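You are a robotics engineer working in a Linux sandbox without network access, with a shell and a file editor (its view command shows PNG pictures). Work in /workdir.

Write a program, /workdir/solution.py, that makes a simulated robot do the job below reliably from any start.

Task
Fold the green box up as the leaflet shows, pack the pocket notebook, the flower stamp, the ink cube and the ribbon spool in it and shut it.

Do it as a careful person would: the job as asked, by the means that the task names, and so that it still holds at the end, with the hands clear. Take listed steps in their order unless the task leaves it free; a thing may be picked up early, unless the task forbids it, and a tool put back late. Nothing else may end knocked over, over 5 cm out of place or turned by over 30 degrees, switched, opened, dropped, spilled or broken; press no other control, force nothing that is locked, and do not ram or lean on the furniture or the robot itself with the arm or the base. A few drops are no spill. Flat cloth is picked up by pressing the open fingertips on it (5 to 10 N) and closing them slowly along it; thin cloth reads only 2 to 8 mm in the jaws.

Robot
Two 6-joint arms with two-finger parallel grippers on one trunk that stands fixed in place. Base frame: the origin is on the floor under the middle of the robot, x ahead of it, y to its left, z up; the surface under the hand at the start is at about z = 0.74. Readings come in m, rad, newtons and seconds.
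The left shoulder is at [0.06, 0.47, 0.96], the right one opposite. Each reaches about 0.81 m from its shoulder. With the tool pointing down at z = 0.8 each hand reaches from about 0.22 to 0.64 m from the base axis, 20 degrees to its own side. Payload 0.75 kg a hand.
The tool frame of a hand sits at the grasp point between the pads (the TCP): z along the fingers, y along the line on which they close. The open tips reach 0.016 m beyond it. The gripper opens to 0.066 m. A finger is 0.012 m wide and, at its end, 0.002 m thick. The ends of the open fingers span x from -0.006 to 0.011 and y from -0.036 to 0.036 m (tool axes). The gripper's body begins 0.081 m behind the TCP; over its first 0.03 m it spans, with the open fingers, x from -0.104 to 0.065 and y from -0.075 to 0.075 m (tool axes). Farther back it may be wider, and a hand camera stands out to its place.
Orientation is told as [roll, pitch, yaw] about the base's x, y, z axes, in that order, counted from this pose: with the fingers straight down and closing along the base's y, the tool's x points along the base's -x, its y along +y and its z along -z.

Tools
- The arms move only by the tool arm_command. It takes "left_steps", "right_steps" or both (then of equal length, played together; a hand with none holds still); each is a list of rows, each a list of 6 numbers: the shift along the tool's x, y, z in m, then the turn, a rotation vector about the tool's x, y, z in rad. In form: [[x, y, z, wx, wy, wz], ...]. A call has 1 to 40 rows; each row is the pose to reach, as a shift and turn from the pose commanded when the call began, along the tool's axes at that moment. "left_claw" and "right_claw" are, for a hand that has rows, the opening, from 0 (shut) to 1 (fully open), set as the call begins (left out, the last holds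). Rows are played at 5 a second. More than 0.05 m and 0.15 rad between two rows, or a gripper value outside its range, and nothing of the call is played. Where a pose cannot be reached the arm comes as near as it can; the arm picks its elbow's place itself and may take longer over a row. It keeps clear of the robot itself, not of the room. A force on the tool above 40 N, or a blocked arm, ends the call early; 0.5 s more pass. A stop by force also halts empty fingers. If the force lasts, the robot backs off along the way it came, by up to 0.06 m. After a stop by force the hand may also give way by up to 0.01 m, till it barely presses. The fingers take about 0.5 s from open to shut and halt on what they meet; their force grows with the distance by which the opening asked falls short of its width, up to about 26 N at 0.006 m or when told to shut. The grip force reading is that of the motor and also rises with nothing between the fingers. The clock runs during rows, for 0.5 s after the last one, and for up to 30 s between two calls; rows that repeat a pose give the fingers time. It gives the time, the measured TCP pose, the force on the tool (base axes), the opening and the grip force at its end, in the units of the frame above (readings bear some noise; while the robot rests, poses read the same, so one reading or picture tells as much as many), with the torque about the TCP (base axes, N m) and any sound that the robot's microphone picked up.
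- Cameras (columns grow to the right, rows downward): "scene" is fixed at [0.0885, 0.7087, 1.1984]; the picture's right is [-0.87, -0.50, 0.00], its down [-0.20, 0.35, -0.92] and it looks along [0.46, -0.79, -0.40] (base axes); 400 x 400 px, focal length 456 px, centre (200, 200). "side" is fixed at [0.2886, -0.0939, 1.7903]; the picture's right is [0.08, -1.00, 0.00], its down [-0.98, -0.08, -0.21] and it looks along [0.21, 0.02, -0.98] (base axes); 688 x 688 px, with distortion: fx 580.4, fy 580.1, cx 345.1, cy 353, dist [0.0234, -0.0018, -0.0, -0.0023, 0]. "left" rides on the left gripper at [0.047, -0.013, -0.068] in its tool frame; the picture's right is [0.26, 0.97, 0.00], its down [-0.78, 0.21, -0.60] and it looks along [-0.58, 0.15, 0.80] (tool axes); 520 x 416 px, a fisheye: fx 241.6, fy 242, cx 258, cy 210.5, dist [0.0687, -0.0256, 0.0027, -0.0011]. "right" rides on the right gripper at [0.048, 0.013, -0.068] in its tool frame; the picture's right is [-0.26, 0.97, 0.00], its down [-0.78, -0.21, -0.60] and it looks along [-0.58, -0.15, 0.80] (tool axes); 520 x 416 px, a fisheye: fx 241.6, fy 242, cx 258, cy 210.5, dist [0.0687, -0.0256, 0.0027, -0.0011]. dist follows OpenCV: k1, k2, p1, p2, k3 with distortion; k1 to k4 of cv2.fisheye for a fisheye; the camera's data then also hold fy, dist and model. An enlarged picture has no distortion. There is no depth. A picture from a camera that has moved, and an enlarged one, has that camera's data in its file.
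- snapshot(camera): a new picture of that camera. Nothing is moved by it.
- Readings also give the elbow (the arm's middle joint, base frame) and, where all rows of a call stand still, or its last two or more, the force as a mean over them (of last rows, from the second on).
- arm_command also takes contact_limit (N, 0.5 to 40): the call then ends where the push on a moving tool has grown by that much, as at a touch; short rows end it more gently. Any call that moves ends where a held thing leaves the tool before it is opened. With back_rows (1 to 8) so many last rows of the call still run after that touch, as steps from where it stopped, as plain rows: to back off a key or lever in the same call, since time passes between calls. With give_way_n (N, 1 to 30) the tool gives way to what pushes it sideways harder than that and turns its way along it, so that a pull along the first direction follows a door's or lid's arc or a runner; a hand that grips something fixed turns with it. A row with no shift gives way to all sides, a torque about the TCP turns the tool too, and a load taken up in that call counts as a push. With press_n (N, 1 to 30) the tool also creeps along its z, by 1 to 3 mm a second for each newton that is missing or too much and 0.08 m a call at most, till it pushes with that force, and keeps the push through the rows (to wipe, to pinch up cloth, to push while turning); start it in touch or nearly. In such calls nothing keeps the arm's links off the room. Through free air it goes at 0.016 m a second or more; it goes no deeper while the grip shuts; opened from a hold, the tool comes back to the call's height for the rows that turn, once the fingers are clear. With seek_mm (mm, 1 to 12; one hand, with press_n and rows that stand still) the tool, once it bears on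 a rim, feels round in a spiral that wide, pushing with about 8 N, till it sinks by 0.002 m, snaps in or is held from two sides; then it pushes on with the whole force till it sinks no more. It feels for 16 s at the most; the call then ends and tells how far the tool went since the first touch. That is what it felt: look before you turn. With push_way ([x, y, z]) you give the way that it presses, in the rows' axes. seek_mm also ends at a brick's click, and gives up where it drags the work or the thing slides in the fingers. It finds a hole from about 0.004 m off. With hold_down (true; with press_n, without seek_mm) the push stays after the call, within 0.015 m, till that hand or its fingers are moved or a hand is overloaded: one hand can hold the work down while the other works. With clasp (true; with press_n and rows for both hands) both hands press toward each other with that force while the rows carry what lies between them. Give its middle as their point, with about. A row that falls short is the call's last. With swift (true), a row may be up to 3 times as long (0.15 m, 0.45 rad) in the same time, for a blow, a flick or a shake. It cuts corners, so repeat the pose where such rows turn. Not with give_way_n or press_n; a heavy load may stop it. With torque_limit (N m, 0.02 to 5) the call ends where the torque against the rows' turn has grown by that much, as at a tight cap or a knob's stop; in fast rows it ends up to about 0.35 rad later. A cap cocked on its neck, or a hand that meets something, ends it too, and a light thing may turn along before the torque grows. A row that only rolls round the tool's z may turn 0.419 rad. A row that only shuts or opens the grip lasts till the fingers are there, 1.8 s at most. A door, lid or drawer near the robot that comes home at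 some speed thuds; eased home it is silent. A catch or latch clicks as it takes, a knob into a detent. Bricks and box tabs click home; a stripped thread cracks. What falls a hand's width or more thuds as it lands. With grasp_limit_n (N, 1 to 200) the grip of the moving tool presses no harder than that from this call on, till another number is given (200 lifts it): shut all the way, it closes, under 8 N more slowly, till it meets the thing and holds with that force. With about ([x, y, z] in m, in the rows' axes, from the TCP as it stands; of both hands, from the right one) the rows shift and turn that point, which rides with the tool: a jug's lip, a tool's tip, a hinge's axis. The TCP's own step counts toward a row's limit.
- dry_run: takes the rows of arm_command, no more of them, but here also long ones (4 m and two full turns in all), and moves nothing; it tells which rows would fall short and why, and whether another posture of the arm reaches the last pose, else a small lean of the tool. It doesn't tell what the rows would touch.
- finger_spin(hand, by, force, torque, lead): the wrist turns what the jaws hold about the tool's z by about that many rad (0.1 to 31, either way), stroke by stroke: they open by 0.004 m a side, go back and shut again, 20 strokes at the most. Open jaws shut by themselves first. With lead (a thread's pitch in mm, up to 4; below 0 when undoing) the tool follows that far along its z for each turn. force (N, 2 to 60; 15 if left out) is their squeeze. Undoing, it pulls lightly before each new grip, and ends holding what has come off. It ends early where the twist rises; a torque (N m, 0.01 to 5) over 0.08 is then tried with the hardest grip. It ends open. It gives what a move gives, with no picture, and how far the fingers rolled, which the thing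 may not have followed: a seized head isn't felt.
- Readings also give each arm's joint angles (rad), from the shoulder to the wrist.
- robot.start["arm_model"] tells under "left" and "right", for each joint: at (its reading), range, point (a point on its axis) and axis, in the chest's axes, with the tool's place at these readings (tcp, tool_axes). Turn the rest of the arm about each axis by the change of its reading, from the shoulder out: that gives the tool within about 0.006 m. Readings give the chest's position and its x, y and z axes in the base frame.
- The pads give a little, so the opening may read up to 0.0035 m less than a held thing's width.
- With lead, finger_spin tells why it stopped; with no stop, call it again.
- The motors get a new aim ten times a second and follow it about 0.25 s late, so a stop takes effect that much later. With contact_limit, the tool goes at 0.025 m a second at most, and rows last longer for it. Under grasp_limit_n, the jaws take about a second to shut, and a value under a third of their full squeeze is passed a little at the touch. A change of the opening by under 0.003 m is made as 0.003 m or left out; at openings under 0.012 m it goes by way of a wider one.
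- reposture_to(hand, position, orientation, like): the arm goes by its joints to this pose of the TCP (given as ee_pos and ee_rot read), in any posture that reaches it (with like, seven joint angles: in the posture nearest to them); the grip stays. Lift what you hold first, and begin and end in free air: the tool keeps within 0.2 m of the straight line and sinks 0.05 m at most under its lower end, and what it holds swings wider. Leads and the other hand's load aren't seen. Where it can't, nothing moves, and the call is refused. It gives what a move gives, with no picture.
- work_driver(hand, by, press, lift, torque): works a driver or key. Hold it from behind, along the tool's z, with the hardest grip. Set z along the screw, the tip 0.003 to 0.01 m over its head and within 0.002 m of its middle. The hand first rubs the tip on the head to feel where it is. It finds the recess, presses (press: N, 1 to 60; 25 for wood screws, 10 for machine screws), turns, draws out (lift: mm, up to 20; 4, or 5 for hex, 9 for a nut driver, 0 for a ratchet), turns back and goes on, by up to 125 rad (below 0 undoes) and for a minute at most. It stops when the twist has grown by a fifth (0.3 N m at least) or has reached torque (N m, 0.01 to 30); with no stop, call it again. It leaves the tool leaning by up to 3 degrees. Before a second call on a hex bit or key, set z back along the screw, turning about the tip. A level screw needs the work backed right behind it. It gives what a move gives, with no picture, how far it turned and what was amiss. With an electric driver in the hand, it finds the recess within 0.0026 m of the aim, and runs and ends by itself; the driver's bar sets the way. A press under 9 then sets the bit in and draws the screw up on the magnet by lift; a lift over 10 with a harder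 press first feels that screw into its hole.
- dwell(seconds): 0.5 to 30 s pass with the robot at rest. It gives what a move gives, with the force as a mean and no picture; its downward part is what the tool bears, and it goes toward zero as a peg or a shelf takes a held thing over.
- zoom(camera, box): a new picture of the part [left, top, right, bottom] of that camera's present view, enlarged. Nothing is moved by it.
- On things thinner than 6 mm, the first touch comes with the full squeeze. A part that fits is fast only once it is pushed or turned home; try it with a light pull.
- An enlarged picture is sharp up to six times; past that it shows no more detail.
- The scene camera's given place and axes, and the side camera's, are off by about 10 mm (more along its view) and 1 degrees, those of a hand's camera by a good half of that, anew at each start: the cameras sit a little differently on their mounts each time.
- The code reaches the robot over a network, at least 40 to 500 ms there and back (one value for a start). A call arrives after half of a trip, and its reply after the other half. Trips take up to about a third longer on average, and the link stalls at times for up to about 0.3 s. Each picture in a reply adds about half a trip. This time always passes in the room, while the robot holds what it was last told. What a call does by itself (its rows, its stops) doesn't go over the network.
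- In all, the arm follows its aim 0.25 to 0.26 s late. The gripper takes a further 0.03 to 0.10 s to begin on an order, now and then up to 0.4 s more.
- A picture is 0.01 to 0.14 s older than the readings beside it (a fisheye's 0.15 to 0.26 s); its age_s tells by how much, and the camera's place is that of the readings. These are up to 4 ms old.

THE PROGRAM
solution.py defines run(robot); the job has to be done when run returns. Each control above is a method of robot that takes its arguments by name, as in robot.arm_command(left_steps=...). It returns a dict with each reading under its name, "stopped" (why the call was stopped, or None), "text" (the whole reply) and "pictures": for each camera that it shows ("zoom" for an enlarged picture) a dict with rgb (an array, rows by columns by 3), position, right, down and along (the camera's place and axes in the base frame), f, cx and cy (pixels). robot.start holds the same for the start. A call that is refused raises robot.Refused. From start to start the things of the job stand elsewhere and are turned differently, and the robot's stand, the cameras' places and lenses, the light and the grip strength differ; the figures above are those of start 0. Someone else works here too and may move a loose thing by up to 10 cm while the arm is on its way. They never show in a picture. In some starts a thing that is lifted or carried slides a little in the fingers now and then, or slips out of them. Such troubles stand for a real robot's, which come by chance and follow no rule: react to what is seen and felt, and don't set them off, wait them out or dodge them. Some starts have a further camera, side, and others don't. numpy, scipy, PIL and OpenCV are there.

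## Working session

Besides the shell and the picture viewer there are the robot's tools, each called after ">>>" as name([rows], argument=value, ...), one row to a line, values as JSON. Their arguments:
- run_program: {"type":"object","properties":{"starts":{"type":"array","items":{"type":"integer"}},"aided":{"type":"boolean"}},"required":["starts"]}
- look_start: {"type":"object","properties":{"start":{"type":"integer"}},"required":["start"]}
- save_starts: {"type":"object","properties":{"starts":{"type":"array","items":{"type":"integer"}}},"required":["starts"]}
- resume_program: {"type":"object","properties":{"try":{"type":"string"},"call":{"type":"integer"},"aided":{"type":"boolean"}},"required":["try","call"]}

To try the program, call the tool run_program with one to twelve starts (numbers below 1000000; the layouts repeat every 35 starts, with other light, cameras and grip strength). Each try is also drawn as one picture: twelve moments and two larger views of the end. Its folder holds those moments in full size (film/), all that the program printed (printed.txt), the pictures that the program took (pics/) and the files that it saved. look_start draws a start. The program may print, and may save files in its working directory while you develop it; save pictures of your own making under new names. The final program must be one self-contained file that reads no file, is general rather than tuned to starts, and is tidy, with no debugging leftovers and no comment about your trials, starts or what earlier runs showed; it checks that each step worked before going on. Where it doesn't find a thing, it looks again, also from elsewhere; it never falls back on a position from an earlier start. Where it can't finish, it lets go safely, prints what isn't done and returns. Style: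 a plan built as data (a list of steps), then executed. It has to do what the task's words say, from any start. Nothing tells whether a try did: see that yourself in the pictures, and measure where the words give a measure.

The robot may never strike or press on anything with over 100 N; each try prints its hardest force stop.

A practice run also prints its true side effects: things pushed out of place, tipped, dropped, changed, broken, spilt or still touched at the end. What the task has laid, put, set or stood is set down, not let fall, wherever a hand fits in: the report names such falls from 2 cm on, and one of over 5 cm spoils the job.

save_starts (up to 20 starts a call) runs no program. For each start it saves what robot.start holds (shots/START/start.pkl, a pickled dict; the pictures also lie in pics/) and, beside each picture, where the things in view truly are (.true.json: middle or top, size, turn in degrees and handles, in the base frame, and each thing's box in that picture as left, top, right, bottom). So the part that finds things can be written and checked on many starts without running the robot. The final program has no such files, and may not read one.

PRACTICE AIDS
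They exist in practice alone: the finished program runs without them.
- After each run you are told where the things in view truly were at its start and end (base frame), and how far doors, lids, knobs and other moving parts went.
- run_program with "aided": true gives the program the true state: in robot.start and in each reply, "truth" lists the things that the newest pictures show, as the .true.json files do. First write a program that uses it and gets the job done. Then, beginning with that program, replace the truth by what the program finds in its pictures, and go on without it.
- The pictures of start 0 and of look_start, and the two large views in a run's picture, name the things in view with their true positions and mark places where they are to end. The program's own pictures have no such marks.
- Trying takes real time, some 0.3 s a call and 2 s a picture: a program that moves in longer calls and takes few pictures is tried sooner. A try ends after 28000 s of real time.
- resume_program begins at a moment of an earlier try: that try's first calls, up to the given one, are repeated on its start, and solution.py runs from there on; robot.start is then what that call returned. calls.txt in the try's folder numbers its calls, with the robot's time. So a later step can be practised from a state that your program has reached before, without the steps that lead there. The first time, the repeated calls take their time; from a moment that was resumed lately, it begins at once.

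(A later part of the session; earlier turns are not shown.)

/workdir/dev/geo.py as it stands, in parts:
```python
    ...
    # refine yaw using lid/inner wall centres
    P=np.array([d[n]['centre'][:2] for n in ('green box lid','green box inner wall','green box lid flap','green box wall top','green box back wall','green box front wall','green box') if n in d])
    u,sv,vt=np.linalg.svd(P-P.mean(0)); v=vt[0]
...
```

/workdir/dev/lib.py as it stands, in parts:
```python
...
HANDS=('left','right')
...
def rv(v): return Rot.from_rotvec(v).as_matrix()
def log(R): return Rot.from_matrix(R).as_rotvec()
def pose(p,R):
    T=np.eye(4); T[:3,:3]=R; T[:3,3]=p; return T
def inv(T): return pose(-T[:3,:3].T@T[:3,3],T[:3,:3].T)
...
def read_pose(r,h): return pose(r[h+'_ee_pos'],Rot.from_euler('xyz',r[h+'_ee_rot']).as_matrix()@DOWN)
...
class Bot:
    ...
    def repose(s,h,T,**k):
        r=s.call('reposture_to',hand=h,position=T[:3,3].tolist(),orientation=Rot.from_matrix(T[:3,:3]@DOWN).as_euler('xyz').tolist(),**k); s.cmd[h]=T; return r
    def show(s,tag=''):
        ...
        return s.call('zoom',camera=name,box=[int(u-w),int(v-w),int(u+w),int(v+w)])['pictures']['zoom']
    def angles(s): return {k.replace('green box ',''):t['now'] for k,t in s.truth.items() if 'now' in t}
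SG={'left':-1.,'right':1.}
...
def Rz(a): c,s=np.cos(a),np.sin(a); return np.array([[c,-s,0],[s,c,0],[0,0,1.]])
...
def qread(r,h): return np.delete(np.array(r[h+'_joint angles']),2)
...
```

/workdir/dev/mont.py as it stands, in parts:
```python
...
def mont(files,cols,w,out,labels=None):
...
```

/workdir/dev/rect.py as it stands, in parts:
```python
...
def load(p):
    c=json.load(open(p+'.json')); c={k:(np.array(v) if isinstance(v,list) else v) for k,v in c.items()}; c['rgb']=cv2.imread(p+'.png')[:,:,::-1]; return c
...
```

```bash
cd /workdir; cat > dev/vis.py <<'E'
import numpy as np, cv2
from lib import *
from scipy.ndimage import map_coordinates
HALF=[(0,-180),(30,-180),(32,-182.8),(63,-182.8),(65,-180),(80.7,-180),(83.5,-135.2),(83.5,-128.6),(88,-128.6),(88,-90),(86.5,-81.6),(86.5,-78.3),(89.8,-78.3),(89.8,-137.8),(121.3,-137.8),(131.8,-118),(131.8,-78.3),(133.5,-78.3),(133.5,78.3),(131.8,78.3),(131.8,113),(121.3,132.5),(89.8,132.5),(89.8,78.3),(86.5,78.3),(86.5,128.6),(82.1,128.6),(82.1,135),(89.5,136.7),(97.3,141.5),(105.4,150.2),(113.5,163),(121.3,178),(121.3,260),(82.6,275.3),(82.6,281.7),(77,281.7),(65.7,320.5),(0,320.5)]
OUT=np.array(HALF[1:-1]+[(-x,y) for x,y in HALF[-2:0:-1]])/1e3
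def cam_pose(c): return pose(c['position'],Rot.from_matrix(np.stack([c['right'],c['down'],c['along']],1)).as_matrix())
def project(c,P,T=None):
    T=cam_pose(c) if T is None else T
    d=(P-T[:3,3])@T[:3,:3]; m=c.get('model'); k=c.get('dist')
    if m=='fisheye':
        r=np.hypot(d[...,0],d[...,1])+1e-12; t=np.minimum(np.arctan2(r,d[...,2]),1.5); t2=t*t
        s=t*(1+t2*(k[0]+t2*(k[1]+t2*(k[2]+t2*k[3]))))/r; x,y=d[...,0]*s,d[...,1]*s
    else:
        z=np.maximum(d[...,2],1e-3); x,y=d[...,0]/z,d[...,1]/z
        if k is not None:
            r2=np.minimum(x*x+y*y,2); g=1+r2*(k[0]+r2*(k[1]+r2*k[4]))
            x,y=x*g+2*k[2]*x*y+k[3]*(r2+2*x*x),y*g+k[2]*(r2+2*y*y)+2*k[3]*x*y
    return np.stack([c['cx']+c['f']*x-.5,c['cy']+c.get('fy',c['f'])*y-.5],-1)
def edge_points(poly,step=0.005,minlen=0.008):
    P=[];N=[]
    for a,b in zip(poly,np.roll(poly,-1,0)):
        L=np.linalg.norm(b-a)
        if L<minlen: continue
        n=max(1,int((L-0.004)/step)); t=(b-a)/L
        for s in (np.arange(n)+.5)/n*(L-0.004)+0.002: P.append(a+s*t); N.append([t[1],-t[0]])
    return np.array(P),np.array(N)
EP,EN=edge_points(OUT)
keep=~((np.abs(np.abs(EP[:,0])-0.088)<0.003)&(np.abs(EP[:,1])<0.129)); EP,EN=EP[keep],EN[keep]
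EP=np.c_[EP,np.full(len(EP),0.0)]; EN=np.c_[EN,np.zeros(len(EN))]
def feats(c):
    if 'green' not in c:
        im=c['rgb'].astype(np.float32); s=im.sum(-1)
        bright=s>np.percentile(s,60); k=np.median(im[...,1][bright]/(im[...,0][bright]+1))
        k=np.clip(k,0.8,1.2)
        g=im[...,1]-k*im[...,0]; c['green']=cv2.GaussianBlur(g,(0,0),0.6); c['lum']=cv2.GaussianBlur(s/3,(0,0),0.6)
        c['mask']=cv2.GaussianBlur(g/(s/3+20),(0,0),1.0)>0.2
    return c
def samp(im,uv): return map_coordinates(im,[uv[...,1],uv[...,0]],order=1,mode='nearest')
def measure(c,T,P,N,rng):
    feats(c); uv=project(c,P,T); tan=project(c,P+1e-3*np.cross([0,0,1],N),T)-uv; n=np.stack([tan[:,1],-tan[:,0]],1); n/=np.linalg.norm(n,axis=1,keepdims=True)+1e-12
    n*=np.sign(((project(c,P+1e-3*N,T)-uv)*n).sum(1))[:,None]
    s=np.arange(-rng-4,rng+4.01,0.5); q=uv[:,None]+s[None,:,None]*n[:,None]
    g=samp(c['green'],q); l=samp(c['lum'],q); m=samp(c['mask'].astype(np.float32),q)
    k=6; ins,out=g[:,:-2*k-4],g[:,2*k+4:]; mid=s[k+2:-k-2]
    H,W=c['green'].shape
    valid=(m[:,2:-2*k-2]>0.9)&(m[:,2*k+2:-2]<0.1)&(l[:,2*k+4:]>1.15*l[:,:-2*k-4])
    drop=g[:,k:-k-4]-g[:,k+4:-k]
    score=np.where(valid,drop*(1-0.5*np.abs(mid)/rng),-1); j=score.argmax(1); i=np.arange(len(P)); ok=score[i,j]>3
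    w=g[i[:,None],j[:,None]+np.arange(2*k+5)]; hi,lo=w[:,1:4].mean(1),w[:,-4:-1].mean(1)
    frac=np.clip((w[:,4:-4]-lo[:,None])/(hi-lo+1e-6)[:,None],-.2,1.2)
    off=mid[j]+(frac.sum(1)-frac.shape[1]/2)*0.5
    tgt=uv+off[:,None]*n; ok&=(tgt[:,0]>4)&(tgt[:,0]<W-5)&(tgt[:,1]>4)&(tgt[:,1]<H-5)
    return ok,tgt,n
def nudge(T,x): return T@pose(x[:3],rv(x[3:]))
def fit_cam(c,B,T=None,ranges=(30,30,20,12,6,3,3)):
    T=cam_pose(c) if T is None else T; P=EP@B[:3,:3].T+B[:3,3]; N=EN@B[:3,:3].T
    for rng in ranges:
        ok,tgt,n=measure(c,T,P,N,rng); x=np.zeros(6)
        f=lambda x:((project(c,P[ok],nudge(T,x))-tgt[ok])*n[ok]).sum(1)
        for it in range(5):
            r=f(x); J=np.stack([(f(x+1e-5*e)-r)/1e-5 for e in np.eye(6)],1); sg=max(rng/4/(1+it*.5),0.5); w=1/(1+(r/sg)**2)
            Hs=J.T@(J*w[:,None]); x-=np.linalg.solve(Hs+np.diag([1/0.01**2]*3+[1/0.05**2]*3)*sg**2*(rng>5),J.T@(w*r))
        T=nudge(T,x); r=f(x)
    inl=np.abs(r)<1
    return T,dict(n=int(inl.sum()),tot=int(ok.sum()),rms=float(np.sqrt((r[inl]**2).mean())),H=Hs,P=P[ok][inl],tgt=tgt[ok][inl],nrm=n[ok][inl],idx=np.nonzero(ok)[0][inl],r=r[inl])
def draw(c,T,B,scale=1):
    im=np.ascontiguousarray(c['rgb'][:,:,::-1]); im=cv2.resize(im,None,fx=scale,fy=scale,interpolation=cv2.INTER_CUBIC)
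    for u,v in (project(c,EP@B[:3,:3].T+B[:3,3],T)+.5)*scale-.5:
        if abs(u)<5e3 and abs(v)<5e3: cv2.circle(im,(int(round(u)),int(round(v))),1,(0,0,255),-1)
    return im
def true_box(ts):
    d={t['name']:t for t in ts}; ref={'green box':(0,0),'green box lid':(0,205.3),'green box lid flap':(0,300.9),'green box inner wall':(0,-158.6),'green box wall top':(0,-132),'green box front wall':(0,-105.2),'green box back wall':(0,105.2),'green box left side':(-110.1,0),'green box right side':(110.1,0),'green box left front ear':(-110,-107.4),'green box right front ear':(110,-107.4),'green box left back ear':(-110,104.6),'green box right back ear':(110,104.6),'green box left lid wing':(-100,208.4),'green box right lid wing':(100,208.4)}
    A=np.array([ref[k] for k in ref if k in d])/1e3; Bp=np.array([d[k]['centre'][:2] for k in ref if k in d])
    a=A-A.mean(0); b=Bp-Bp.mean(0); yaw=np.arctan2((a[:,0]*b[:,1]-a[:,1]*b[:,0]).sum(),(a*b).sum())
    return pose([*(Bp.mean(0)-Rz(yaw)[:2,:2]@A.mean(0)),0.7429],Rz(yaw))
E
cat > dev/cal1.py <<'E'
import sys; sys.path.insert(0,'/workdir/dev')
from vis import *; from mont import mont
run=sys.argv[1]
st,data=pickle.load(open(f'{run}/cal.pkl','rb'))
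B=true_box(st['truth']+sum([r['truth'] for h,r in data],[])); print(B)
ims=[];res=[]
for h,r in data:
    c=r['pictures'][h]; t=time.time(); T,info=fit_cam(c,B); T0=cam_pose(c)
    s=f"{h} n {info['n']}/{info['tot']} rms {info['rms']:.2f} dp {np.round((T[:3,3]-T0[:3,3])*1e3,1)} dr {np.round(np.degrees(log(T[:3,:3]@T0[:3,:3].T)),1)}"
    if h in HANDS:
        A=read_pose(r,h); M=inv(A)@T0; At=T@inv(M); s+=f" tcp {np.round((At-A)[:3,3]*1e3,1)} tool {np.round(np.degrees(log(A[:3,:3].T@At[:3,:3])),1)}"
        res.append(dict(h=h,q=qread(r,h),A=A,M=M,T=T,info=info,c={k:v for k,v in c.items() if k not in('rgb','green','lum','mask')},F=r[h+'_force'],tq=r[h+'_wrist_torque']))
    print(s); ims.append(draw(c,T,B))
pickle.dump((B,res),open(f'{run}/fit.pkl','wb'))
mont(ims[:2]+ims[2::3],5,400,'dev/m.png')
E
python3 dev/cal1.py runs/005_start0
```

```text
[[ 0.9999  0.0132  0.      0.4873]
 [-0.0132  0.9999  0.     -0.1091]
 [ 0.      0.      1.      0.7429]
 [ 0.      0.      0.      1.    ]]
side n 256/256 rms 0.13 dp [-11.1  -5.3   0.9] dr [-0.2 -0.5  0.3]
scene n 210/213 rms 0.18 dp [-15.3  -6.9   9.4] dr [-0.  -0.2 -1.1]
left n 180/181 rms 0.21 dp [ 5.5 -0.6 -8.5] dr [ 3.5 -0.2 -6.5] tcp [  0.5  -1.3 -11.2] tool [-2.1  4.5  5.5]
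left n 167/170 rms 0.11 dp [  2.7 -12.3  -1.8] dr [ 3.3 -0.5 -7. ] tcp [ -6.7 -11.   -6.4] tool [4.3 1.3 6.4]
left n 160/160 rms 0.11 dp [  7.6 -11.7   1.4] dr [ 6.2 -0.6 -3.5] tcp [ 4.3 -7.9 -5.1] tool [1.7 3.3 6.1]
left n 100/100 rms 0.16 dp [  2.3   2.8 -12.7] dr [ 4.4 -0.8 -5.1] tcp [  2.6   4.6 -12.7] tool [-4.7  0.4  4.9]
left n 158/158 rms 0.12 dp [ 5.1 -9.2 -1.4] dr [ 5.3 -0.5 -4.3] tcp [ 1.3 -2.5 -6.8] tool [2.8 4.5 4.4]
left n 152/154 rms 0.18 dp [ 8.8 -0.5 -5. ] dr [ 4.4 -0.1 -6. ] tcp [ 4.5 -1.  -8.2] tool [-1.7  3.9  6.1]
left n 198/198 rms 0.13 dp [  0.8   1.9 -11.8] dr [ 3.4 -0.8 -6.8] tcp [ -0.8  -0.6 -12.3] tool [-3.   2.7  6.5]
left n 153/153 rms 0.14 dp [ 5.   1.6 -9.9] dr [ 4.  -1.3 -6.1] tcp [  2.4   0.5 -11.4] tool [-3.1  3.   6. ]
left n 163/164 rms 0.15 dp [  5.8   5.5 -10.5] dr [ 4.9 -2.5 -2.6] tcp [ 8.7  7.5 -7. ] tool [-2.9 -2.6  4.8]
left n 149/150 rms 0.11 dp [  9.  -12.1   2.8] dr [ 5.8 -2.4 -3.3] tcp [ 7.8 -8.7 -1.8] tool [-0.3  3.1  6.4]
left n 142/144 rms 0.09 dp [ 9.6 -2.9 -3.5] dr [ 5.  -1.2 -5. ] tcp [ 5.9 -1.6 -7.6] tool [-1.5  4.1  5.7]
left n 149/150 rms 0.09 dp [ 6.5 -7.2 -1.7] dr [ 5.  -0.9 -4.5] tcp [ 2.7 -1.3 -7.2] tool [1.7 5.3 3.9]
left n 143/143 rms 0.11 dp [  3.7   5.3 -11.3] dr [ 4.7 -1.6 -5.1] tcp [ 6.2  5.5 -9.1] tool [-3.1 -1.   6.3]
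left n 148/149 rms 0.11 dp [ 7.3 -6.7 -2.6] dr [ 4.9 -1.4 -5.4] tcp [ 1.7 -5.1 -8.1] tool [0.9 4.  6.2]
left n 193/193 rms 0.13 dp [  1.5   3.3 -13.1] dr [ 3.9 -1.2 -6.1] tcp [  1.4   3.  -13.1] tool [-4.   1.2  6. ]
left n 186/186 rms 0.13 dp [ 7.4  5.5 -8.4] dr [ 4.8 -1.9 -4.6] tcp [ 9.3  4.9 -6.1] tool [-3.2 -0.9  6.1]
left n 210/213 rms 0.14 dp [16.3 -8.8  6.3] dr [ 5.3 -2.7 -3.7] tcp [15.6 -8.6  5.2] tool [-3.2  1.3  6. ]
left n 189/189 rms 0.13 dp [ 8.2 -7.5  1.6] dr [ 5.7 -0.5 -2.7] tcp [ 6.8 -1.6 -2.4] tool [-0.4  5.2  3.6]
left n 176/176 rms 0.14 dp [  2.    3.1 -12.6] dr [ 4.2 -1.6 -5.9] tcp [  2.1   1.9 -12.2] tool [-3.5  1.2  6.4]
left n 168/168 rms 0.08 dp [ 7.  -9.8 -0.3] dr [ 5.7 -0.4 -4.1] tcp [ 2.9 -5.1 -6.3] tool [1.8 4.4 5.2]
left n 187/188 rms 0.11 dp [  1.5 -15.5  -0.5] dr [ 2.9 -0.9 -7.3] tcp [ -8.7 -15.1  -4.6] tool [ 4.8 -0.1  6.2]
left n 189/189 rms 0.14 dp [  2.8   2.6 -13.4] dr [ 3.6 -1.2 -5.8] tcp [  1.2   4.4 -14.8] tool [-4.8  2.2  4.5]
right n 194/196 rms 0.16 dp [-2.4  0.7 -1.3] dr [-1.4 -2.7  4.4] tcp [0.8 3.5 1.4] tool [ 0.4 -1.6 -5.1]
right n 156/156 rms 0.14 dp [-4.5 -1.1 -3.9] dr [-1.1 -3.2  4.1] tcp [ 0.1 -0.2 -2. ] tool [ 0.3 -1.5 -5.1]
right n 211/213 rms 0.15 dp [-1.5  8.2  2. ] dr [-2.1 -1.6  4.4] tcp [-2.2  7.8  1.6] tool [ 2.3  1.  -4.4]
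right n 174/174 rms 0.16 dp [-2.2  2.6 -0.1] dr [-1.5 -2.2  4.2] tcp [-0.2  6.3  2.5] tool [ 0.5 -2.2 -4.4]
right n 168/168 rms 0.18 dp [-1.4  1.5 -0.7] dr [-1.3 -3.1  4.3] tcp [-0.9  4.7  1.7] tool [ 1.1 -1.  -5.2]
right n 142/142 rms 0.13 dp [-1.   4.4 -0.4] dr [-0.9 -3.1  3.7] tcp [-1.8  4.8 -0.2] tool [ 2.2  0.6 -4.3]
right n 164/164 rms 0.17 dp [-2.6  0.3 -5.1] dr [ 0.  -2.5  3.6] tcp [ 1.6  1.2 -4.5] tool [ 0.8 -2.1 -3.8]
right n 164/164 rms 0.12 dp [-5.7  2.4  0.7] dr [-1.7 -2.4  4.5] tcp [-4.1  7.4  4. ] tool [-1.1 -1.2 -5.2]
right n 172/175 rms 0.18 dp [-3.2  3.9  2.9] dr [-2.6 -3.1  3.5] tcp [-6.3  2.5 -0.6] tool [-0.3  1.8 -5. ]
right n 185/187 rms 0.13 dp [-0.   6.9 -0.2] dr [-1.2 -1.4  3.5] tcp [ 0.1  6.4 -0.3] tool [ 2.4  0.8 -3.1]
right n 146/146 rms 0.15 dp [-2.7  3.8  3.2] dr [-2.8 -3.1  3.3] tcp [-5.5  3.6  0.6] tool [ 0.6  1.7 -5. ]
right n 168/168 rms 0.16 dp [-0.2  5.2  2.4] dr [-1.9 -2.3  4.5] tcp [-1.7  7.3  2.8] tool [ 1.7 -0.2 -5.1]
right n 183/183 rms 0.19 dp [-1.4  0.7 -4. ] dr [-0.9 -3.   3.8] tcp [ 0.2  1.8 -2.7] tool [ 2.1 -0.7 -4.4]
right n 162/162 rms 0.15 dp [-2.3  6.9  1.7] dr [-1.9 -1.9  4.8] tcp [-4.3 10.   2.1] tool [ 1.5 -1.1 -5.1]
right n 117/117 rms 0.11 dp [-0.8  3.4 -0.1] dr [-1.2 -3.2  3.6] tcp [-2.6  3.3 -0.7] tool [ 1.8  1.3 -4.5]
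right n 152/153 rms 0.12 dp [-0.5  1.1  2.4] dr [-1.7 -3.1  4. ] tcp [-3.3  1.5  1.5] tool [ 1.2  1.2 -5.1]
right n 148/148 rms 0.12 dp [-1.5  4.2  1.7] dr [-1.7 -3.1  3.8] tcp [-3.3  4.2  0.9] tool [ 1.7  1.1 -4.8]
right n 204/207 rms 0.18 dp [-0.8  4.2  1.8] dr [-1.5 -2.7  4.3] tcp [-3.3  3.4  0.5] tool [ 1.3  1.8 -4.8]
right n 158/159 rms 0.14 dp [-2.1  4.2  1.9] dr [-1.2 -3.1  4. ] tcp [-4.6  2.2 -0.3] tool [ 0.7  2.4 -4.5]
right n 129/129 rms 0.13 dp [-1.3  3.1 -1.2] dr [-1.  -3.3  3.1] tcp [-1.9  3.3 -1.3] tool [ 2.3  0.9 -4. ]
right n 174/175 rms 0.19 dp [-2.7  8.6  1.5] dr [-1.9 -1.3  4.3] tcp [-2.7  7.1  1. ] tool [ 2.2  1.6 -4.1]
right n 212/214 rms 0.16 dp [-1.4  6.4  0.5] dr [-1.  -1.8  4.3] tcp [-1.9  5.4 -0. ] tool [ 2.3  1.4 -3.9]
```

View /workdir/dev/m.png

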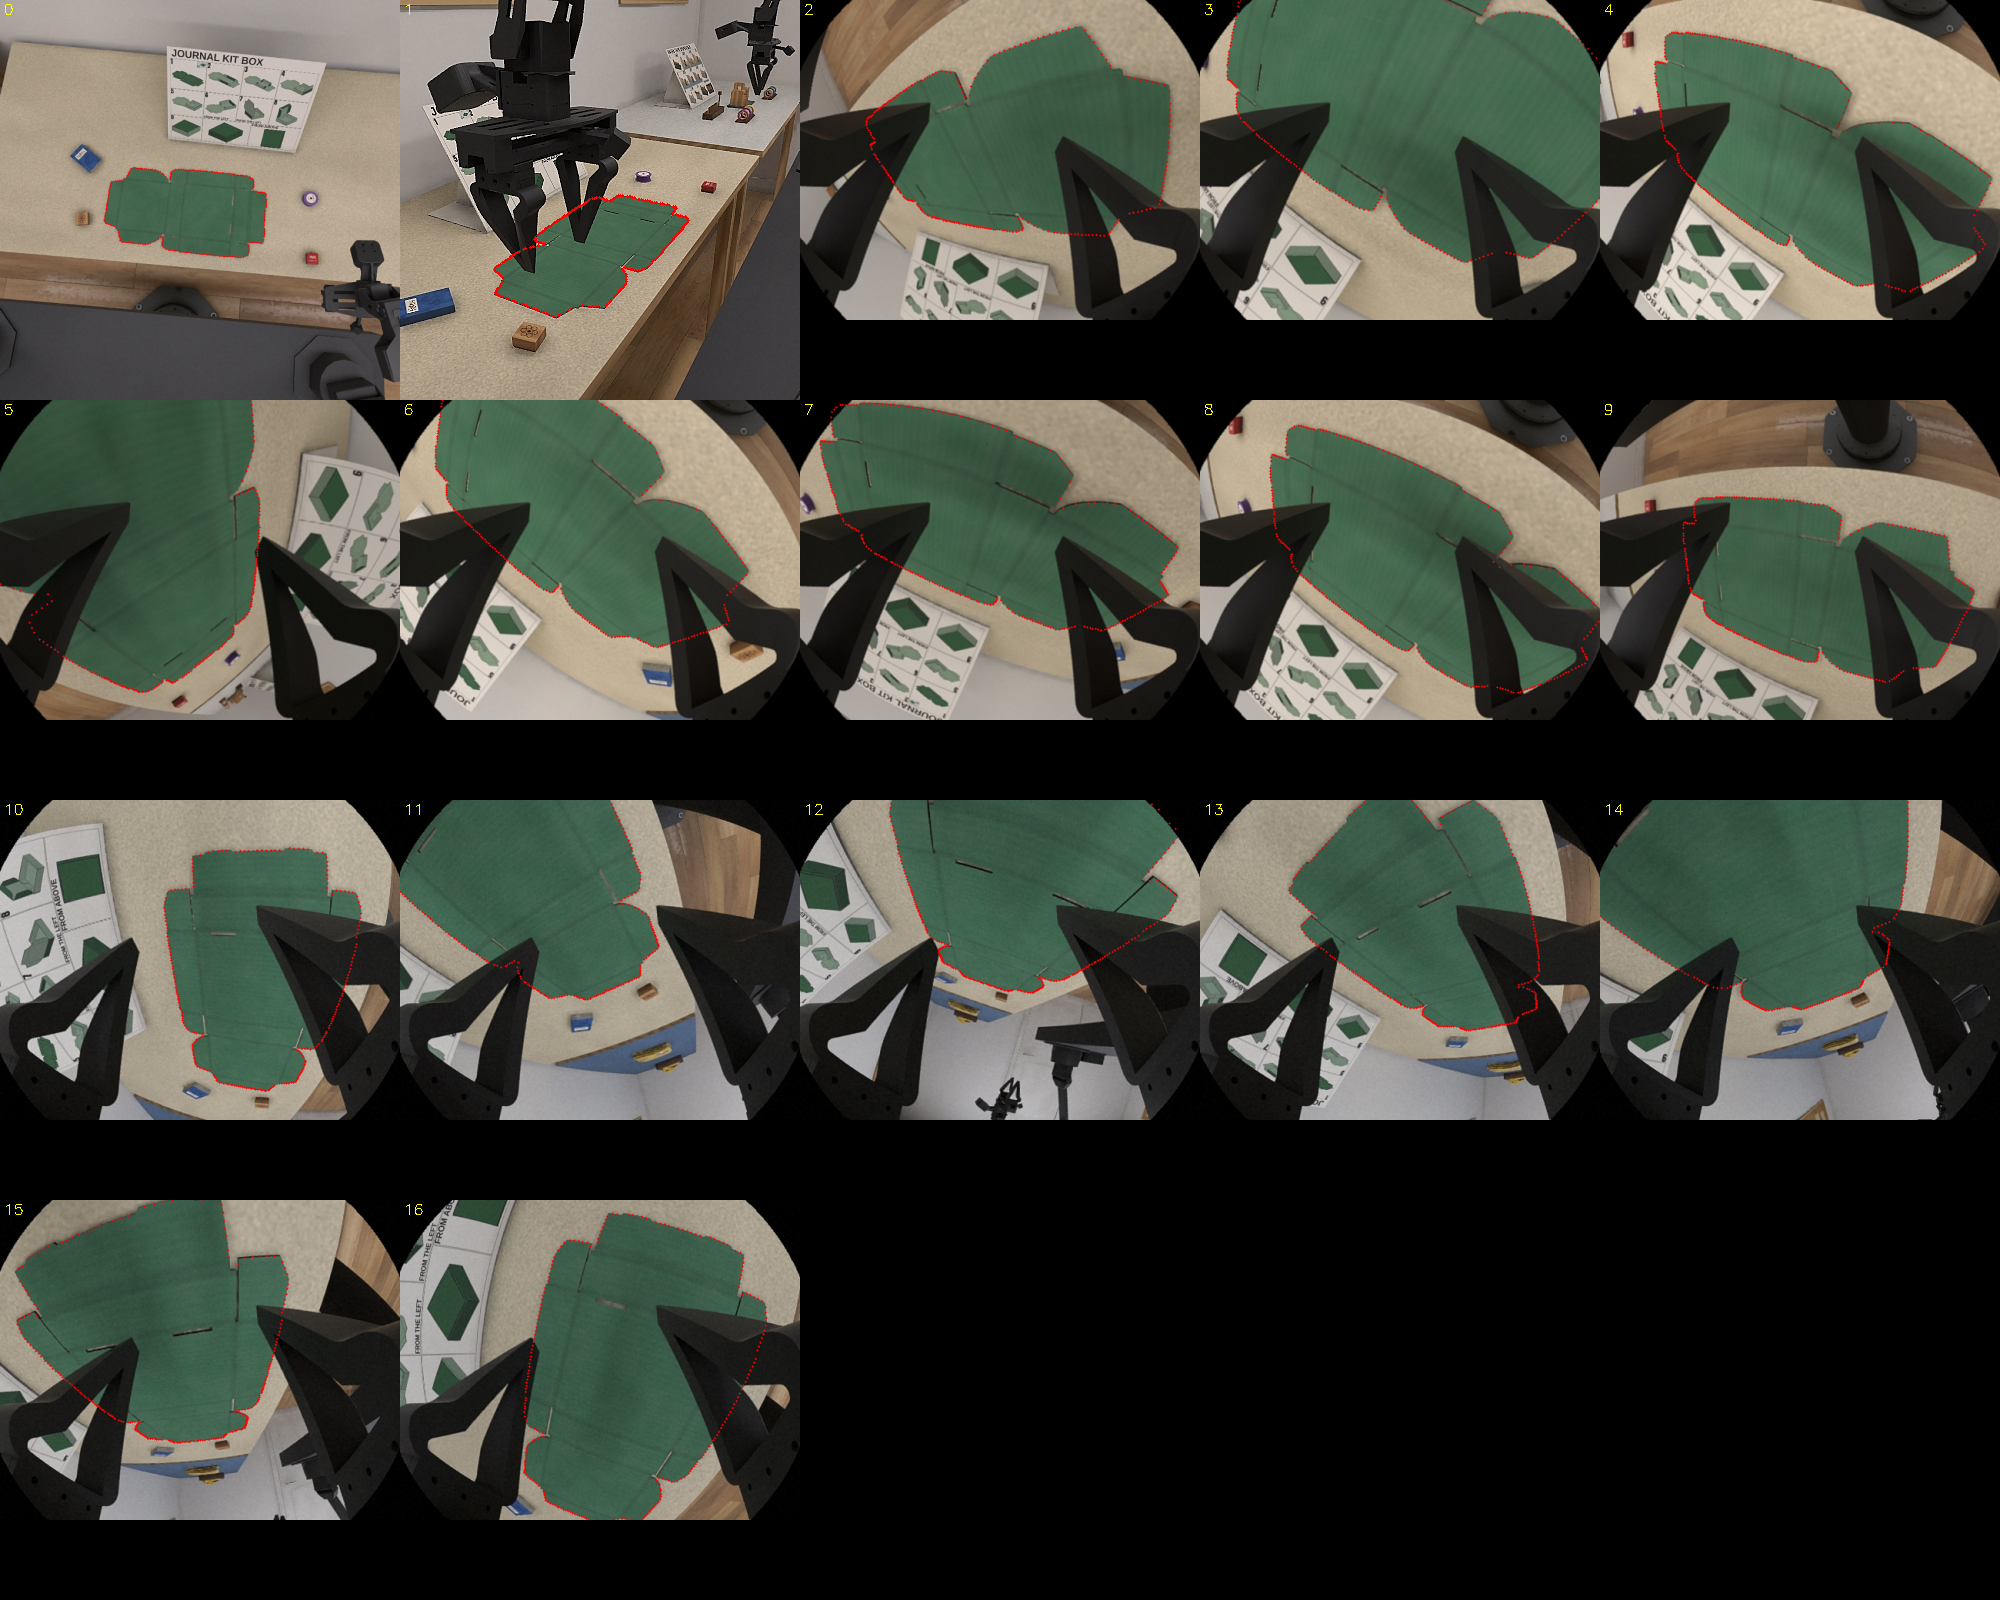

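```bash
cd /workdir; cat > dev/cal2.py <<'E'
import sys; sys.path.insert(0,'/workdir/dev')
from vis import *
from scipy.optimize import least_squares
def chain(h,q):
    g=SG[h]; Z=Rz(g*q[0]); F=Z@Ry(q[1]+q[2]); G=F@Rz(g*q[3]); R=G@Ry(q[4])@Rz(g*q[5])
    E=SH[h]+L1*(Z@Ry(q[1]+A1))[:,2]; W=E+L2*F[:,2]
    ax=np.array([[0,0,g],Z[:,1],Z[:,1],g*F[:,2],G[:,1],g*R[:,2]]); pt=np.array([SH[h],SH[h],E,W,W,W])
    return ax,pt,E,W,R
def grav(h,q):
    ax,pt,E,W,R=chain(h,q)
    ms=[(0.79,SH[h]+0.68*(E-SH[h]),1),(0.32,E+0.35*(W-E),2),(0.41,E+0.85*(W-E),3),(0.12,W+0.046*R[:,2],4),(0.6,W+0.10*R[:,2]-0.025*R[:,0],5)]
    return np.array([sum(np.cross(p-pt[j],[0,0,-9.81*m])@ax[j] for m,p,k in ms if k>=j) for j in range(6)])
if __name__=='__main__':
  B,res=pickle.load(open(sys.argv[1]+'/fit.pkl','rb'))
  for h in HANDS:
    D=[d for d in res if d['h']==h]
    for d in D: d['g']=grav(h,d['q'])
    def model(x,d,mode):
        dq=x[:6].copy()
        if 'g' in mode: dq+=x[12:18]*d['g']
        if 'b' in mode: dq+=x[18:24]*np.tanh(d['g']/0.03)
        if 's' in mode: dq+=x[24:30]*(d['q']-np.mean([e['q'] for e in D],0))
        T=fk(h,d['q']+dq)@inv(fk(h,d['q']))@d['A']
        if 'B' in mode: T=pose(SH[h]+x[30:33],rv(x[33:36]))@pose(-SH[h],np.eye(3))@T
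        return nudge(T@d['M'],x[6:12])
    for mode in ('','g','gb','gbs','gbB','gbsB'):
        def f(x):
            o=[]
            for d in D:
                E=inv(d['T'])@model(x,d,mode); o+=[*E[:3,3]*1e3,*log(E[:3,:3])*200]
            return np.r_[o,x*3]
        s=least_squares(f,np.zeros(36)); r=s.fun[:-36].reshape(-1,6)
        print(h,mode,'rms',np.round(r.std(0),2)); 
        if mode in('','gb','gbsB'): print('   off',np.round(np.degrees(s.x[:6]),2),'mount',np.round(s.x[6:9]*1e3,1),np.round(np.degrees(s.x[9:12]),2),'g',np.round(np.degrees(s.x[12:18]),2),'b',np.round(np.degrees(s.x[18:24]),2),'s',s.x[24:30],'B',s.x[30:36])
        if mode=='gb': xs=s.x
    for d in D:
        T=d['T']@inv(nudge(d['M'],xs[6:12])); q=ik(h,T,-1); q0=ik(h,d['A'],-1)
        if q is not None: print(np.round(np.degrees(q-q0),2),np.round(d['g'],2),np.round(d['q'],2))
E
python3 dev/cal2.py runs/005_start0
```

```text
left  rms [1.83 1.46 0.54 0.73 1.21 0.71]
   off [ 0.84  1.66 -2.41 -4.22  3.45 12.78] mount [12.4  6.1  7.3] [ 0.52 -8.99 11.86] g [0. 0. 0. 0. 0. 0.] b [0. 0. 0. 0. 0. 0.] s [0. 0. 0. 0. 0. 0.] B [0. 0. 0. 0. 0. 0.]
left g rms [1.4  1.   0.69 0.96 0.93 0.88]
left gb rms [1.39 1.01 0.69 0.96 0.94 0.88]
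   off [ 0.85  0.99  0.14 -4.22  3.54  2.95] mount [5.5 4.9 6.4] [ 0.41 -3.17  3.96] g [ 0.   -0.02 -0.87  0.33  0.8   5.83] b [ 0.    0.99  0.14 -0.07 -0.05 -0.24] s [0. 0. 0. 0. 0. 0.] B [0. 0. 0. 0. 0. 0.]
left gbs rms [0.93 0.86 0.72 0.74 0.81 0.77]
left gbB rms [0.29 0.33 0.32 0.22 0.17 0.22]
left gbsB rms [0.27 0.33 0.28 0.21 0.17 0.21]
   off [ 0.66 -0.24  0.09 -4.09  3.05 -0.9 ] mount [2.5 3.4 6.5] [ 0.24 -0.67  0.58] g [ 0.   -0.01 -0.1   0.29  0.41  1.1 ] b [ 0.   -0.24  0.09 -0.01 -0.03 -0.05] s [ 0.0014  0.0042  0.0029 -0.      0.0051 -0.0008] B [ 0.0095 -0.0033 -0.0015  0.0098  0.0062 -0.0116]
[ 1.16  1.68 -2.43 -4.66  3.44  3.68] [ 0.    7.28  3.23 -0.22  0.15  0.07] [ 0.62  0.55  1.57  0.59  0.9  -0.28]
[ 0.68  1.72 -2.15 -4.4   3.56  3.16] [ 0.    5.93  3.07 -0.28  0.06 -0.04] [ 0.67  0.3   1.94  0.84  0.53 -1.82]
[ 0.78  2.04 -3.36 -3.37  4.11  2.02] [ 0.    7.89  3.63 -0.06  0.39 -0.08] [ 0.69  0.6   1.34 -0.19  0.66 -1.06]
[ 1.05  2.88 -5.26 -4.73  5.34  4.14] [ 0.    8.98  3.6  -0.1   0.23  0.06] [0.7  0.93 0.92 0.41 1.04 0.77]
[ 0.8   2.62 -4.45 -4.09  4.85  2.91] [ 0.    8.49  3.48 -0.22  0.09 -0.01] [ 0.71  0.8   1.01  0.14  1.22 -1.41]
[ 0.91  1.65 -2.5  -4.33  3.77  3.1 ] [ 0.    7.49  3.18 -0.09  0.28  0.02] [ 0.72  0.61  1.56  0.26  0.73 -0.19]
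[ 0.87  1.74 -2.66 -4.81  3.92  3.7 ] [ 0.    7.42  3.16 -0.05  0.29  0.08] [0.84 0.6  1.61 0.6  0.51 0.47]
[ 0.86  1.81 -2.96 -4.63  4.13  3.5 ] [ 0.    8.14  3.43 -0.1   0.3   0.07] [0.89 0.71 1.35 0.46 0.73 0.26]
[ 0.76  3.88 -6.99 -3.65  6.03  2.06] [0.   9.22 3.77 0.22 0.3  0.06] [ 1.05  0.96  0.65 -0.14  1.06  1.5 ]
[ 0.55  1.63 -2.56 -2.77  3.04  1.15] [ 0.    7.94  3.22  0.07  0.26 -0.09] [ 0.9   0.72  1.48 -0.73  0.52 -0.48]
[ 0.81  1.69 -2.4  -4.17  3.56  2.85] [ 0.    7.8   3.51 -0.09  0.32  0.  ] [ 0.86  0.61  1.38  0.13  0.86 -0.35]
[ 0.74  2.39 -3.96 -4.14  4.67  3.15] [ 0.    8.2   3.53 -0.28  0.09  0.01] [ 0.79  0.7   1.06  0.27  1.32 -1.14]
[ 0.73  1.81 -2.79 -3.75  4.01  2.42] [0.   7.55 3.32 0.12 0.29 0.06] [0.94 0.59 1.49 0.01 0.63 1.38]
[ 0.68  1.71 -2.44 -3.92  3.66  2.62] [ 0.    7.68  3.47 -0.15  0.35 -0.02] [ 0.91  0.59  1.46  0.24  0.66 -0.76]
[ 0.92  1.85 -2.83 -4.59  3.98  3.46] [ 0.    7.68  3.4  -0.06  0.27  0.07] [0.83 0.6  1.45 0.47 0.73 0.73]
[ 0.7   1.79 -2.79 -3.62  3.9   2.15] [0.   7.93 3.37 0.17 0.28 0.04] [ 1.02  0.67  1.38 -0.14  0.71  1.24]
[ 0.38  1.35 -1.75 -4.19  2.49  2.33] [ 0.    6.29  2.81  0.19  0.02 -0.09] [ 0.95  0.43  1.93 -1.03  0.66  0.36]
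[ 0.84  2.79 -4.91 -4.13  4.92  2.45] [ 0.    8.67  3.62 -0.01  0.15 -0.02] [ 0.78  0.81  0.84 -0.16  1.4  -0.82]
[ 0.79  1.83 -2.97 -4.39  4.27  3.19] [0.   7.97 3.38 0.02 0.36 0.08] [0.96 0.68 1.42 0.34 0.55 0.88]
[ 0.87  2.4  -4.1  -4.03  4.64  2.84] [ 0.    8.48  3.59 -0.15  0.26 -0.04] [ 0.67  0.76  1.09  0.05  0.97 -1.15]
[ 0.92  1.79 -2.23 -4.86  3.36  3.69] [ 0.    5.62  3.06 -0.35 -0.11 -0.06] [ 0.51  0.25  1.99  1.14  0.59 -2.24]
[ 1.07  1.83 -2.77 -4.62  3.74  3.65] [ 0.    7.84  3.49 -0.26  0.12  0.08] [0.75 0.62 1.28 0.62 1.17 0.36]
right  rms [0.82 0.88 0.64 0.71 0.69 0.47]
   off [  1.    -0.33   0.74  -2.12  -1.46 -10.4 ] mount [8.6 3.5 0.8] [ 0.11 -4.87  6.1 ] g [0. 0. 0. 0. 0. 0.] b [0. 0. 0. 0. 0. 0.] s [0. 0. 0. 0. 0. 0.] B [0. 0. 0. 0. 0. 0.]
right g rms [0.75 0.66 0.64 0.73 0.57 0.5 ]
right gb rms [0.75 0.66 0.65 0.72 0.57 0.49]
   off [ 1.01 -0.15 -0.32 -2.17 -1.48 -5.84] mount [5.1 3.2 0.6] [ 0.08 -2.17  2.52] g [-0.   -0.01  0.45  0.29 -0.03 -2.  ] b [-0.   -0.15 -0.32 -0.05 -0.02 -0.02] s [0. 0. 0. 0. 0. 0.] B [0. 0. 0. 0. 0. 0.]
right gbs rms [0.66 0.67 0.65 0.69 0.58 0.49]
right gbB rms [0.45 0.32 0.56 0.23 0.2  0.22]
right gbsB rms [0.45 0.33 0.52 0.18 0.19 0.23]
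   off [ 0.32  0.07  0.32 -1.81 -1.18 -0.94] mount [ 0.1  3.7 -0.5] [ 0.21  1.15 -1.68] g [ 0.   -0.03 -0.09 -0.32 -0.06  0.78] b [ 0.    0.07  0.32 -0.01 -0.05 -0.08] s [-0.0014 -0.001  -0.0071 -0.0017 -0.004   0.    ] B [-0.0034  0.0017 -0.0024 -0.0043 -0.0074  0.0056]
[ 1.2  -0.35  0.84 -2.44 -1.69 -5.52] [0.   6.27 3.22 0.04 0.26 0.04] [0.71 0.34 1.78 0.15 0.75 0.78]
[ 1.05 -0.36  1.08 -1.7  -2.1  -6.42] [ 0.    6.71  2.94 -0.07  0.15  0.05] [0.66 0.49 1.76 0.59 0.69 0.87]
[ 1.2  -0.31  0.79 -2.45 -1.19 -5.37] [ 0.    7.21  3.43  0.07  0.14 -0.04] [ 0.6   0.49  1.43 -0.34  1.11 -0.88]
[ 1.14 -0.41  1.16 -2.4  -1.65 -5.48] [ 0.    7.7   3.58  0.26  0.18 -0.01] [ 0.97  0.57  1.25 -0.29  1.17  0.87]
[ 1.11 -0.25  0.76 -2.47 -1.72 -5.52] [ 0.    6.47  3.14 -0.03  0.34  0.04] [0.78 0.39 1.82 0.24 0.58 0.16]
[ 1.   -0.34  0.79 -2.1  -1.47 -5.98] [ 0.    7.98  3.56 -0.24  0.17  0.03] [ 0.74  0.64  1.19  0.3   1.21 -0.61]
[ 0.91 -0.71  1.7  -1.89 -2.2  -6.33] [ 0.    8.46  3.28 -0.13 -0.04  0.01] [0.68 0.86 1.03 0.39 1.45 0.89]
[ 1.19 -0.09  0.72 -2.9  -1.23 -5.05] [0.   7.34 3.38 0.32 0.15 0.04] [ 1.11  0.53  1.52 -0.6   0.72  1.58]
[ 1.06 -0.45  0.62 -2.32 -1.61 -5.71] [ 0.    6.57  2.82 -0.34 -0.11 -0.06] [ 0.31  0.48  1.8   0.89  0.68 -2.33]
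[ 0.97 -0.41  1.01 -2.02 -1.33 -5.87] [ 0.    8.82  3.46 -0.04 -0.01  0.01] [ 0.57  0.92  0.58 -0.07  1.83 -0.65]
[ 1.06 -0.55  0.81 -2.4  -1.72 -5.62] [ 0.    6.88  3.04 -0.31  0.03 -0.04] [ 0.33  0.5   1.72  0.79  0.62 -1.88]
[ 1.19 -0.29  0.51 -2.68 -1.12 -5.1 ] [ 0.    5.96  3.03 -0.05  0.31 -0.02] [ 0.58  0.32  1.92 -0.03  0.61 -0.49]
[ 0.89 -0.47  1.15 -1.78 -1.89 -6.39] [ 0.    7.66  3.13 -0.24  0.05  0.07] [ 0.5   0.66  1.44  0.57  1.1  -0.04]
[ 1.26 -0.09  0.56 -2.8  -0.95 -5.  ] [ 0.    6.15  3.11  0.14  0.22 -0.06] [ 0.88  0.34  1.88 -0.6   0.68  0.09]
[ 0.88 -0.36  0.86 -2.03 -1.54 -6.16] [ 0.    8.22  3.33 -0.32  0.09  0.03] [ 0.58  0.76  1.25  0.5   1.04 -1.02]
[ 0.71 -0.42  0.61 -2.19 -1.09 -6.06] [ 0.    6.53  2.98 -0.24  0.12 -0.  ] [ 0.58  0.44  1.81  0.6   0.65 -1.28]
[ 0.96 -0.46  0.95 -2.23 -1.59 -5.91] [ 0.    7.66  3.44 -0.24  0.22 -0.01] [ 0.58  0.59  1.4   0.3   0.9  -1.07]
[ 1.08 -0.38  0.67 -2.25 -1.48 -5.69] [ 0.    6.52  2.77 -0.25  0.01  0.01] [ 0.42  0.48  1.78  0.42  0.84 -1.44]
[ 1.16 -0.54  0.87 -2.19 -1.67 -5.84] [ 0.    6.59  2.85 -0.33 -0.12  0.01] [ 0.4   0.48  1.7   0.51  1.06 -1.75]
[ 0.87 -0.87  1.74 -1.97 -1.98 -6.45] [ 0.    8.64  3.53 -0.38  0.08  0.06] [ 0.51  0.83  0.97  0.55  1.34 -0.7 ]
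[ 1.05 -0.22  0.76 -2.3  -1.17 -5.61] [ 0.    8.27  3.38  0.14  0.02 -0.02] [ 0.75  0.76  1.09 -0.44  1.32 -1.1 ]
[ 1.15 -0.42  0.93 -2.16 -1.42 -5.66] [ 0.    7.51  3.25 -0.1  -0.02  0.02] [ 0.61  0.6   1.32 -0.02  1.4  -0.94]
```

```bash
cd /workdir; cat > dev/cal3.py <<'E'
import sys; sys.path.insert(0,'/workdir/dev')
from cal2 import *
B,res=pickle.load(open(sys.argv[1]+'/fit.pkl','rb'))
def fkx(h,q,dl):
    g=SG[h]; Z=Rz(g*q[0]); F=Z@Ry(q[1]+q[2]); R=F@Rz(g*q[3])@Ry(q[4])@Rz(g*q[5])
    return pose(SH[h]+(L1+dl[0])*(Z@Ry(q[1]+A1))[:,2]+(L2+dl[1])*F[:,2]+L3*R[:,2],R)
for h in HANDS:
    D=[d for d in res if d['h']==h]
    for d in D: d['g']=grav(h,d['q']); d['q']=ik(h,d['A'],-1)
    gm=np.mean([d['g'] for d in D],0)
    def model(x,d,mode):
        dq=x[:6].copy()
        if 'g' in mode: dq+=x[12:18]*(d['g']-gm*[1,1,1,0,0,0])
        if 'b' in mode: dq[3:]+=x[21:24]*np.tanh(d['g'][3:]/0.03)
        T=fkx(h,d['q']+dq,x[24:26]*('L' in mode))
        T=pose(SH[h]+x[30:33]*('P' in mode),rv(x[33:36]*[1,1,0]*('R' in mode)))@pose(-SH[h],np.eye(3))@T
        return nudge(T@d['M'],x[6:12])
    for mode in ('P','R','L','PR','PL','PRL','PRg','PRb','PRLgb'):
        def f(x):
            o=[]
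            for d in D:
                E=inv(d['T'])@model(x,d,mode); i=d['info']; y=np.r_[E[:3,3],log(E[:3,:3])]
                o+=list(np.linalg.cholesky(i['H']/i['n']).T@y)
            return np.r_[o,x*1]
        s=least_squares(f,np.zeros(36)); r=s.fun[:-36].reshape(-1,6)
        print(h,mode,'px rms',np.round(np.sqrt((r**2).sum(1).mean()),3),end=' ') 
        print('off',np.round(np.degrees(s.x[:6]),2),'mount',np.round(s.x[6:9]*1e3,1),np.round(np.degrees(s.x[9:12]),2),'g',np.round(np.degrees(s.x[12:18]),2),'b',np.round(np.degrees(s.x[21:24]),2),'L',s.x[24:26],'B',s.x[30:35])
E
python3 dev/cal3.py runs/005_start0
python3 - <<'E'
import cv2,numpy as np
a=cv2.imread('/workdir/runs/005_start0/pics/'+sorted(f for f in __import__('os').listdir('/workdir/runs/005_start0/pics') if f.endswith('left.png'))[4])
b=cv2.imread('/workdir/runs/005_start0/pics/'+sorted(f for f in __import__('os').listdir('/workdir/runs/005_start0/pics') if f.endswith('right.png'))[5])
g=lambda x:(255*(x/255.)**0.5).astype(np.uint8)
cv2.imwrite('/workdir/dev/m.png',cv2.resize(np.vstack([g(a)[100:330],g(b)[100:330]]),None,fx=3.5,fy=3.5,interpolation=cv2.INTER_CUBIC))
E
```

```text
left P px rms 0.292 off [ 1.34  0.22 -0.19 -4.12  2.94 -1.85] mount [1.6 3.8 5.7] [ 0.35 -0.04 -0.14] g [-0. -0. -0. -0.  0. -0.] b [ 0. -0.  0.] L [-0. -0.] B [ 0.0096 -0.003  -0.0015  0.      0.    ]
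left R px rms 0.943 off [  1.05   1.78  -1.24  -4.24   2.69 -12.23] mount [-5.4  4.7  9. ] [ 0.66  5.97 -8.44] g [-0. -0. -0.  0.  0. -0.] b [0. 0. 0.] L [0. 0.] B [ 0.      0.      0.     -0.0077 -0.0148]
left L px rms 0.552 off [ 0.91  0.5  -0.57 -4.21  3.01 -4.87] mount [0.2 3.9 7.5] [ 0.41  1.51 -2.38] g [ 0. -0. -0. -0. -0. -0.] b [0. 0. 0.] L [0.0033 0.0042] B [0. 0. 0. 0. 0.]
left PR px rms 0.255 off [ 1.3  -0.56 -0.04 -4.1   2.98 -2.96] mount [0.9 3.5 6.1] [ 0.28  0.57 -1.01] g [ 0.  0. -0.  0. -0.  0.] b [-0. -0.  0.] L [ 0. -0.] B [ 0.0096 -0.0038 -0.0013  0.0089  0.0071]
left PL px rms 0.263 off [ 1.33  0.36 -0.3  -4.12  2.94 -2.97] mount [0.8 3.6 6.3] [ 0.34  0.61 -1.05] g [-0. -0. -0. -0. -0.  0.] b [-0.  0.  0.] L [0.0002 0.0015] B [ 0.0083 -0.0016  0.0004  0.      0.    ]
left PRL px rms 0.244 off [ 1.31 -0.28 -0.15 -4.1   2.97 -3.46] mount [0.5 3.4 6.4] [ 0.29  0.87 -1.43] g [-0. -0. -0. -0. -0. -0.] b [-0.  0.  0.] L [-0.0002  0.0009] B [ 0.0089 -0.0029 -0.0001  0.0069  0.0052]
left PRg px rms 0.225 off [ 1.3   0.04 -0.4  -4.08  2.99 -5.08] mount [-0.7  3.4  6.4] [ 0.28  1.83 -2.71] g [-0.   -0.02 -0.05  0.12 -0.09 -0.53] b [-0. -0.  0.] L [-0. -0.] B [ 0.0087 -0.0028  0.0005  0.0062  0.0043]
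left PRb px rms 0.246 off [ 1.28 -0.48 -0.05 -4.08  2.97 -3.71] mount [0.4 3.3 6.3] [ 0.28  1.   -1.61] g [-0.  0.  0. -0. -0.  0.] b [ 0.02 -0.02 -0.04] L [-0.  0.] B [ 0.0094 -0.0038 -0.0008  0.0085  0.0066]
left PRLgb px rms 0.211 off [ 1.3  -0.19 -0.16 -4.07  2.97 -5.32] mount [-0.8  3.2  6.8] [ 0.28  1.96 -2.91] g [ 0.    0.01 -0.    0.36 -0.15  2.17] b [-0.01  0.   -0.2 ] L [-0.001   0.0014] B [ 0.0087 -0.0029  0.0012  0.0062  0.0042]
right P px rms 0.317 off [ 0.54  0.22 -0.07 -1.91 -1.17 -5.86] mount [4.5 3.8 1.1] [ 0.26 -1.9   2.05] g [-0.  0.  0. -0. -0.  0.] b [-0.  0.  0.] L [ 0. -0.] B [-0.0045  0.0005  0.0009  0.      0.    ]
right R px rms 0.429 off [  0.9   -0.38   0.61  -1.77  -1.24 -15.22] mount [12.4  4.   2.2] [ 0.21 -7.59  9.84] g [-0. -0.  0.  0. -0. -0.] b [-0.  0.  0.] L [0. 0.] B [ 0.      0.      0.     -0.0042 -0.003 ]
right L px rms 0.37 off [  0.82  -0.05   0.31  -1.88  -1.32 -14.65] mount [12.   4.6  1.8] [ 0.3  -7.29  9.28] g [-0.  0.  0. -0. -0.  0.] b [0. 0. 0.] L [-0.0004 -0.0018] B [0. 0. 0. 0. 0.]
right PR px rms 0.167 off [ 0.59  0.37 -0.02 -1.83 -1.18 -3.58] mount [2.4 3.4 1.3] [ 0.23 -0.46  0.36] g [-0. -0. -0.  0.  0. -0.] b [0. 0. 0.] L [0. 0.] B [-0.0054  0.0008 -0.0005 -0.0015 -0.0089]
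right PL px rms 0.307 off [ 0.56  0.12  0.02 -1.91 -1.2  -5.73] mount [4.4 3.8 0.9] [ 0.27 -1.84  1.97] g [ 0. -0. -0. -0.  0. -0.] b [-0.  0.  0.] L [ 0.0002 -0.0009] B [-0.0036  0.001  -0.0003  0.      0.    ]
right PRL px rms 0.163 off [ 0.59  0.33 -0.   -1.82 -1.18 -3.8 ] mount [2.6 3.3 1.4] [ 0.23 -0.59  0.54] g [-0. -0.  0. -0.  0. -0.] b [0. 0. 0.] L [ 0.0005 -0.0001] B [-0.0054  0.0007 -0.0007 -0.0018 -0.0085]
right PRg px rms 0.159 off [ 0.58 -0.04  0.14 -1.84 -1.13 -4.22] mount [2.9 3.7 0.8] [ 0.23 -0.84  0.86] g [ 0.    0.02  0.01 -0.2  -0.16 -0.05] b [-0.  0.  0.] L [ 0. -0.] B [-0.0048  0.0014 -0.0017 -0.004  -0.0058]
right PRb px rms 0.163 off [ 0.59  0.34 -0.03 -1.83 -1.17 -3.6 ] mount [2.4 3.5 1.1] [ 0.23 -0.47  0.37] g [0. 0. 0. 0. 0. 0.] b [-0.02 -0.01 -0.01] L [0. 0.] B [-0.0053  0.0008 -0.0006 -0.0019 -0.0084]
right PRLgb px rms 0.153 off [ 0.59  0.05  0.12 -1.84 -1.14 -4.04] mount [2.7 3.6 1. ] [ 0.23 -0.73  0.72] g [-0.    0.01  0.04 -0.11 -0.13  1.58] b [-0.01 -0.01 -0.09] L [0.0004 0.0001] B [-0.0051  0.001  -0.0016 -0.0033 -0.0065]
```

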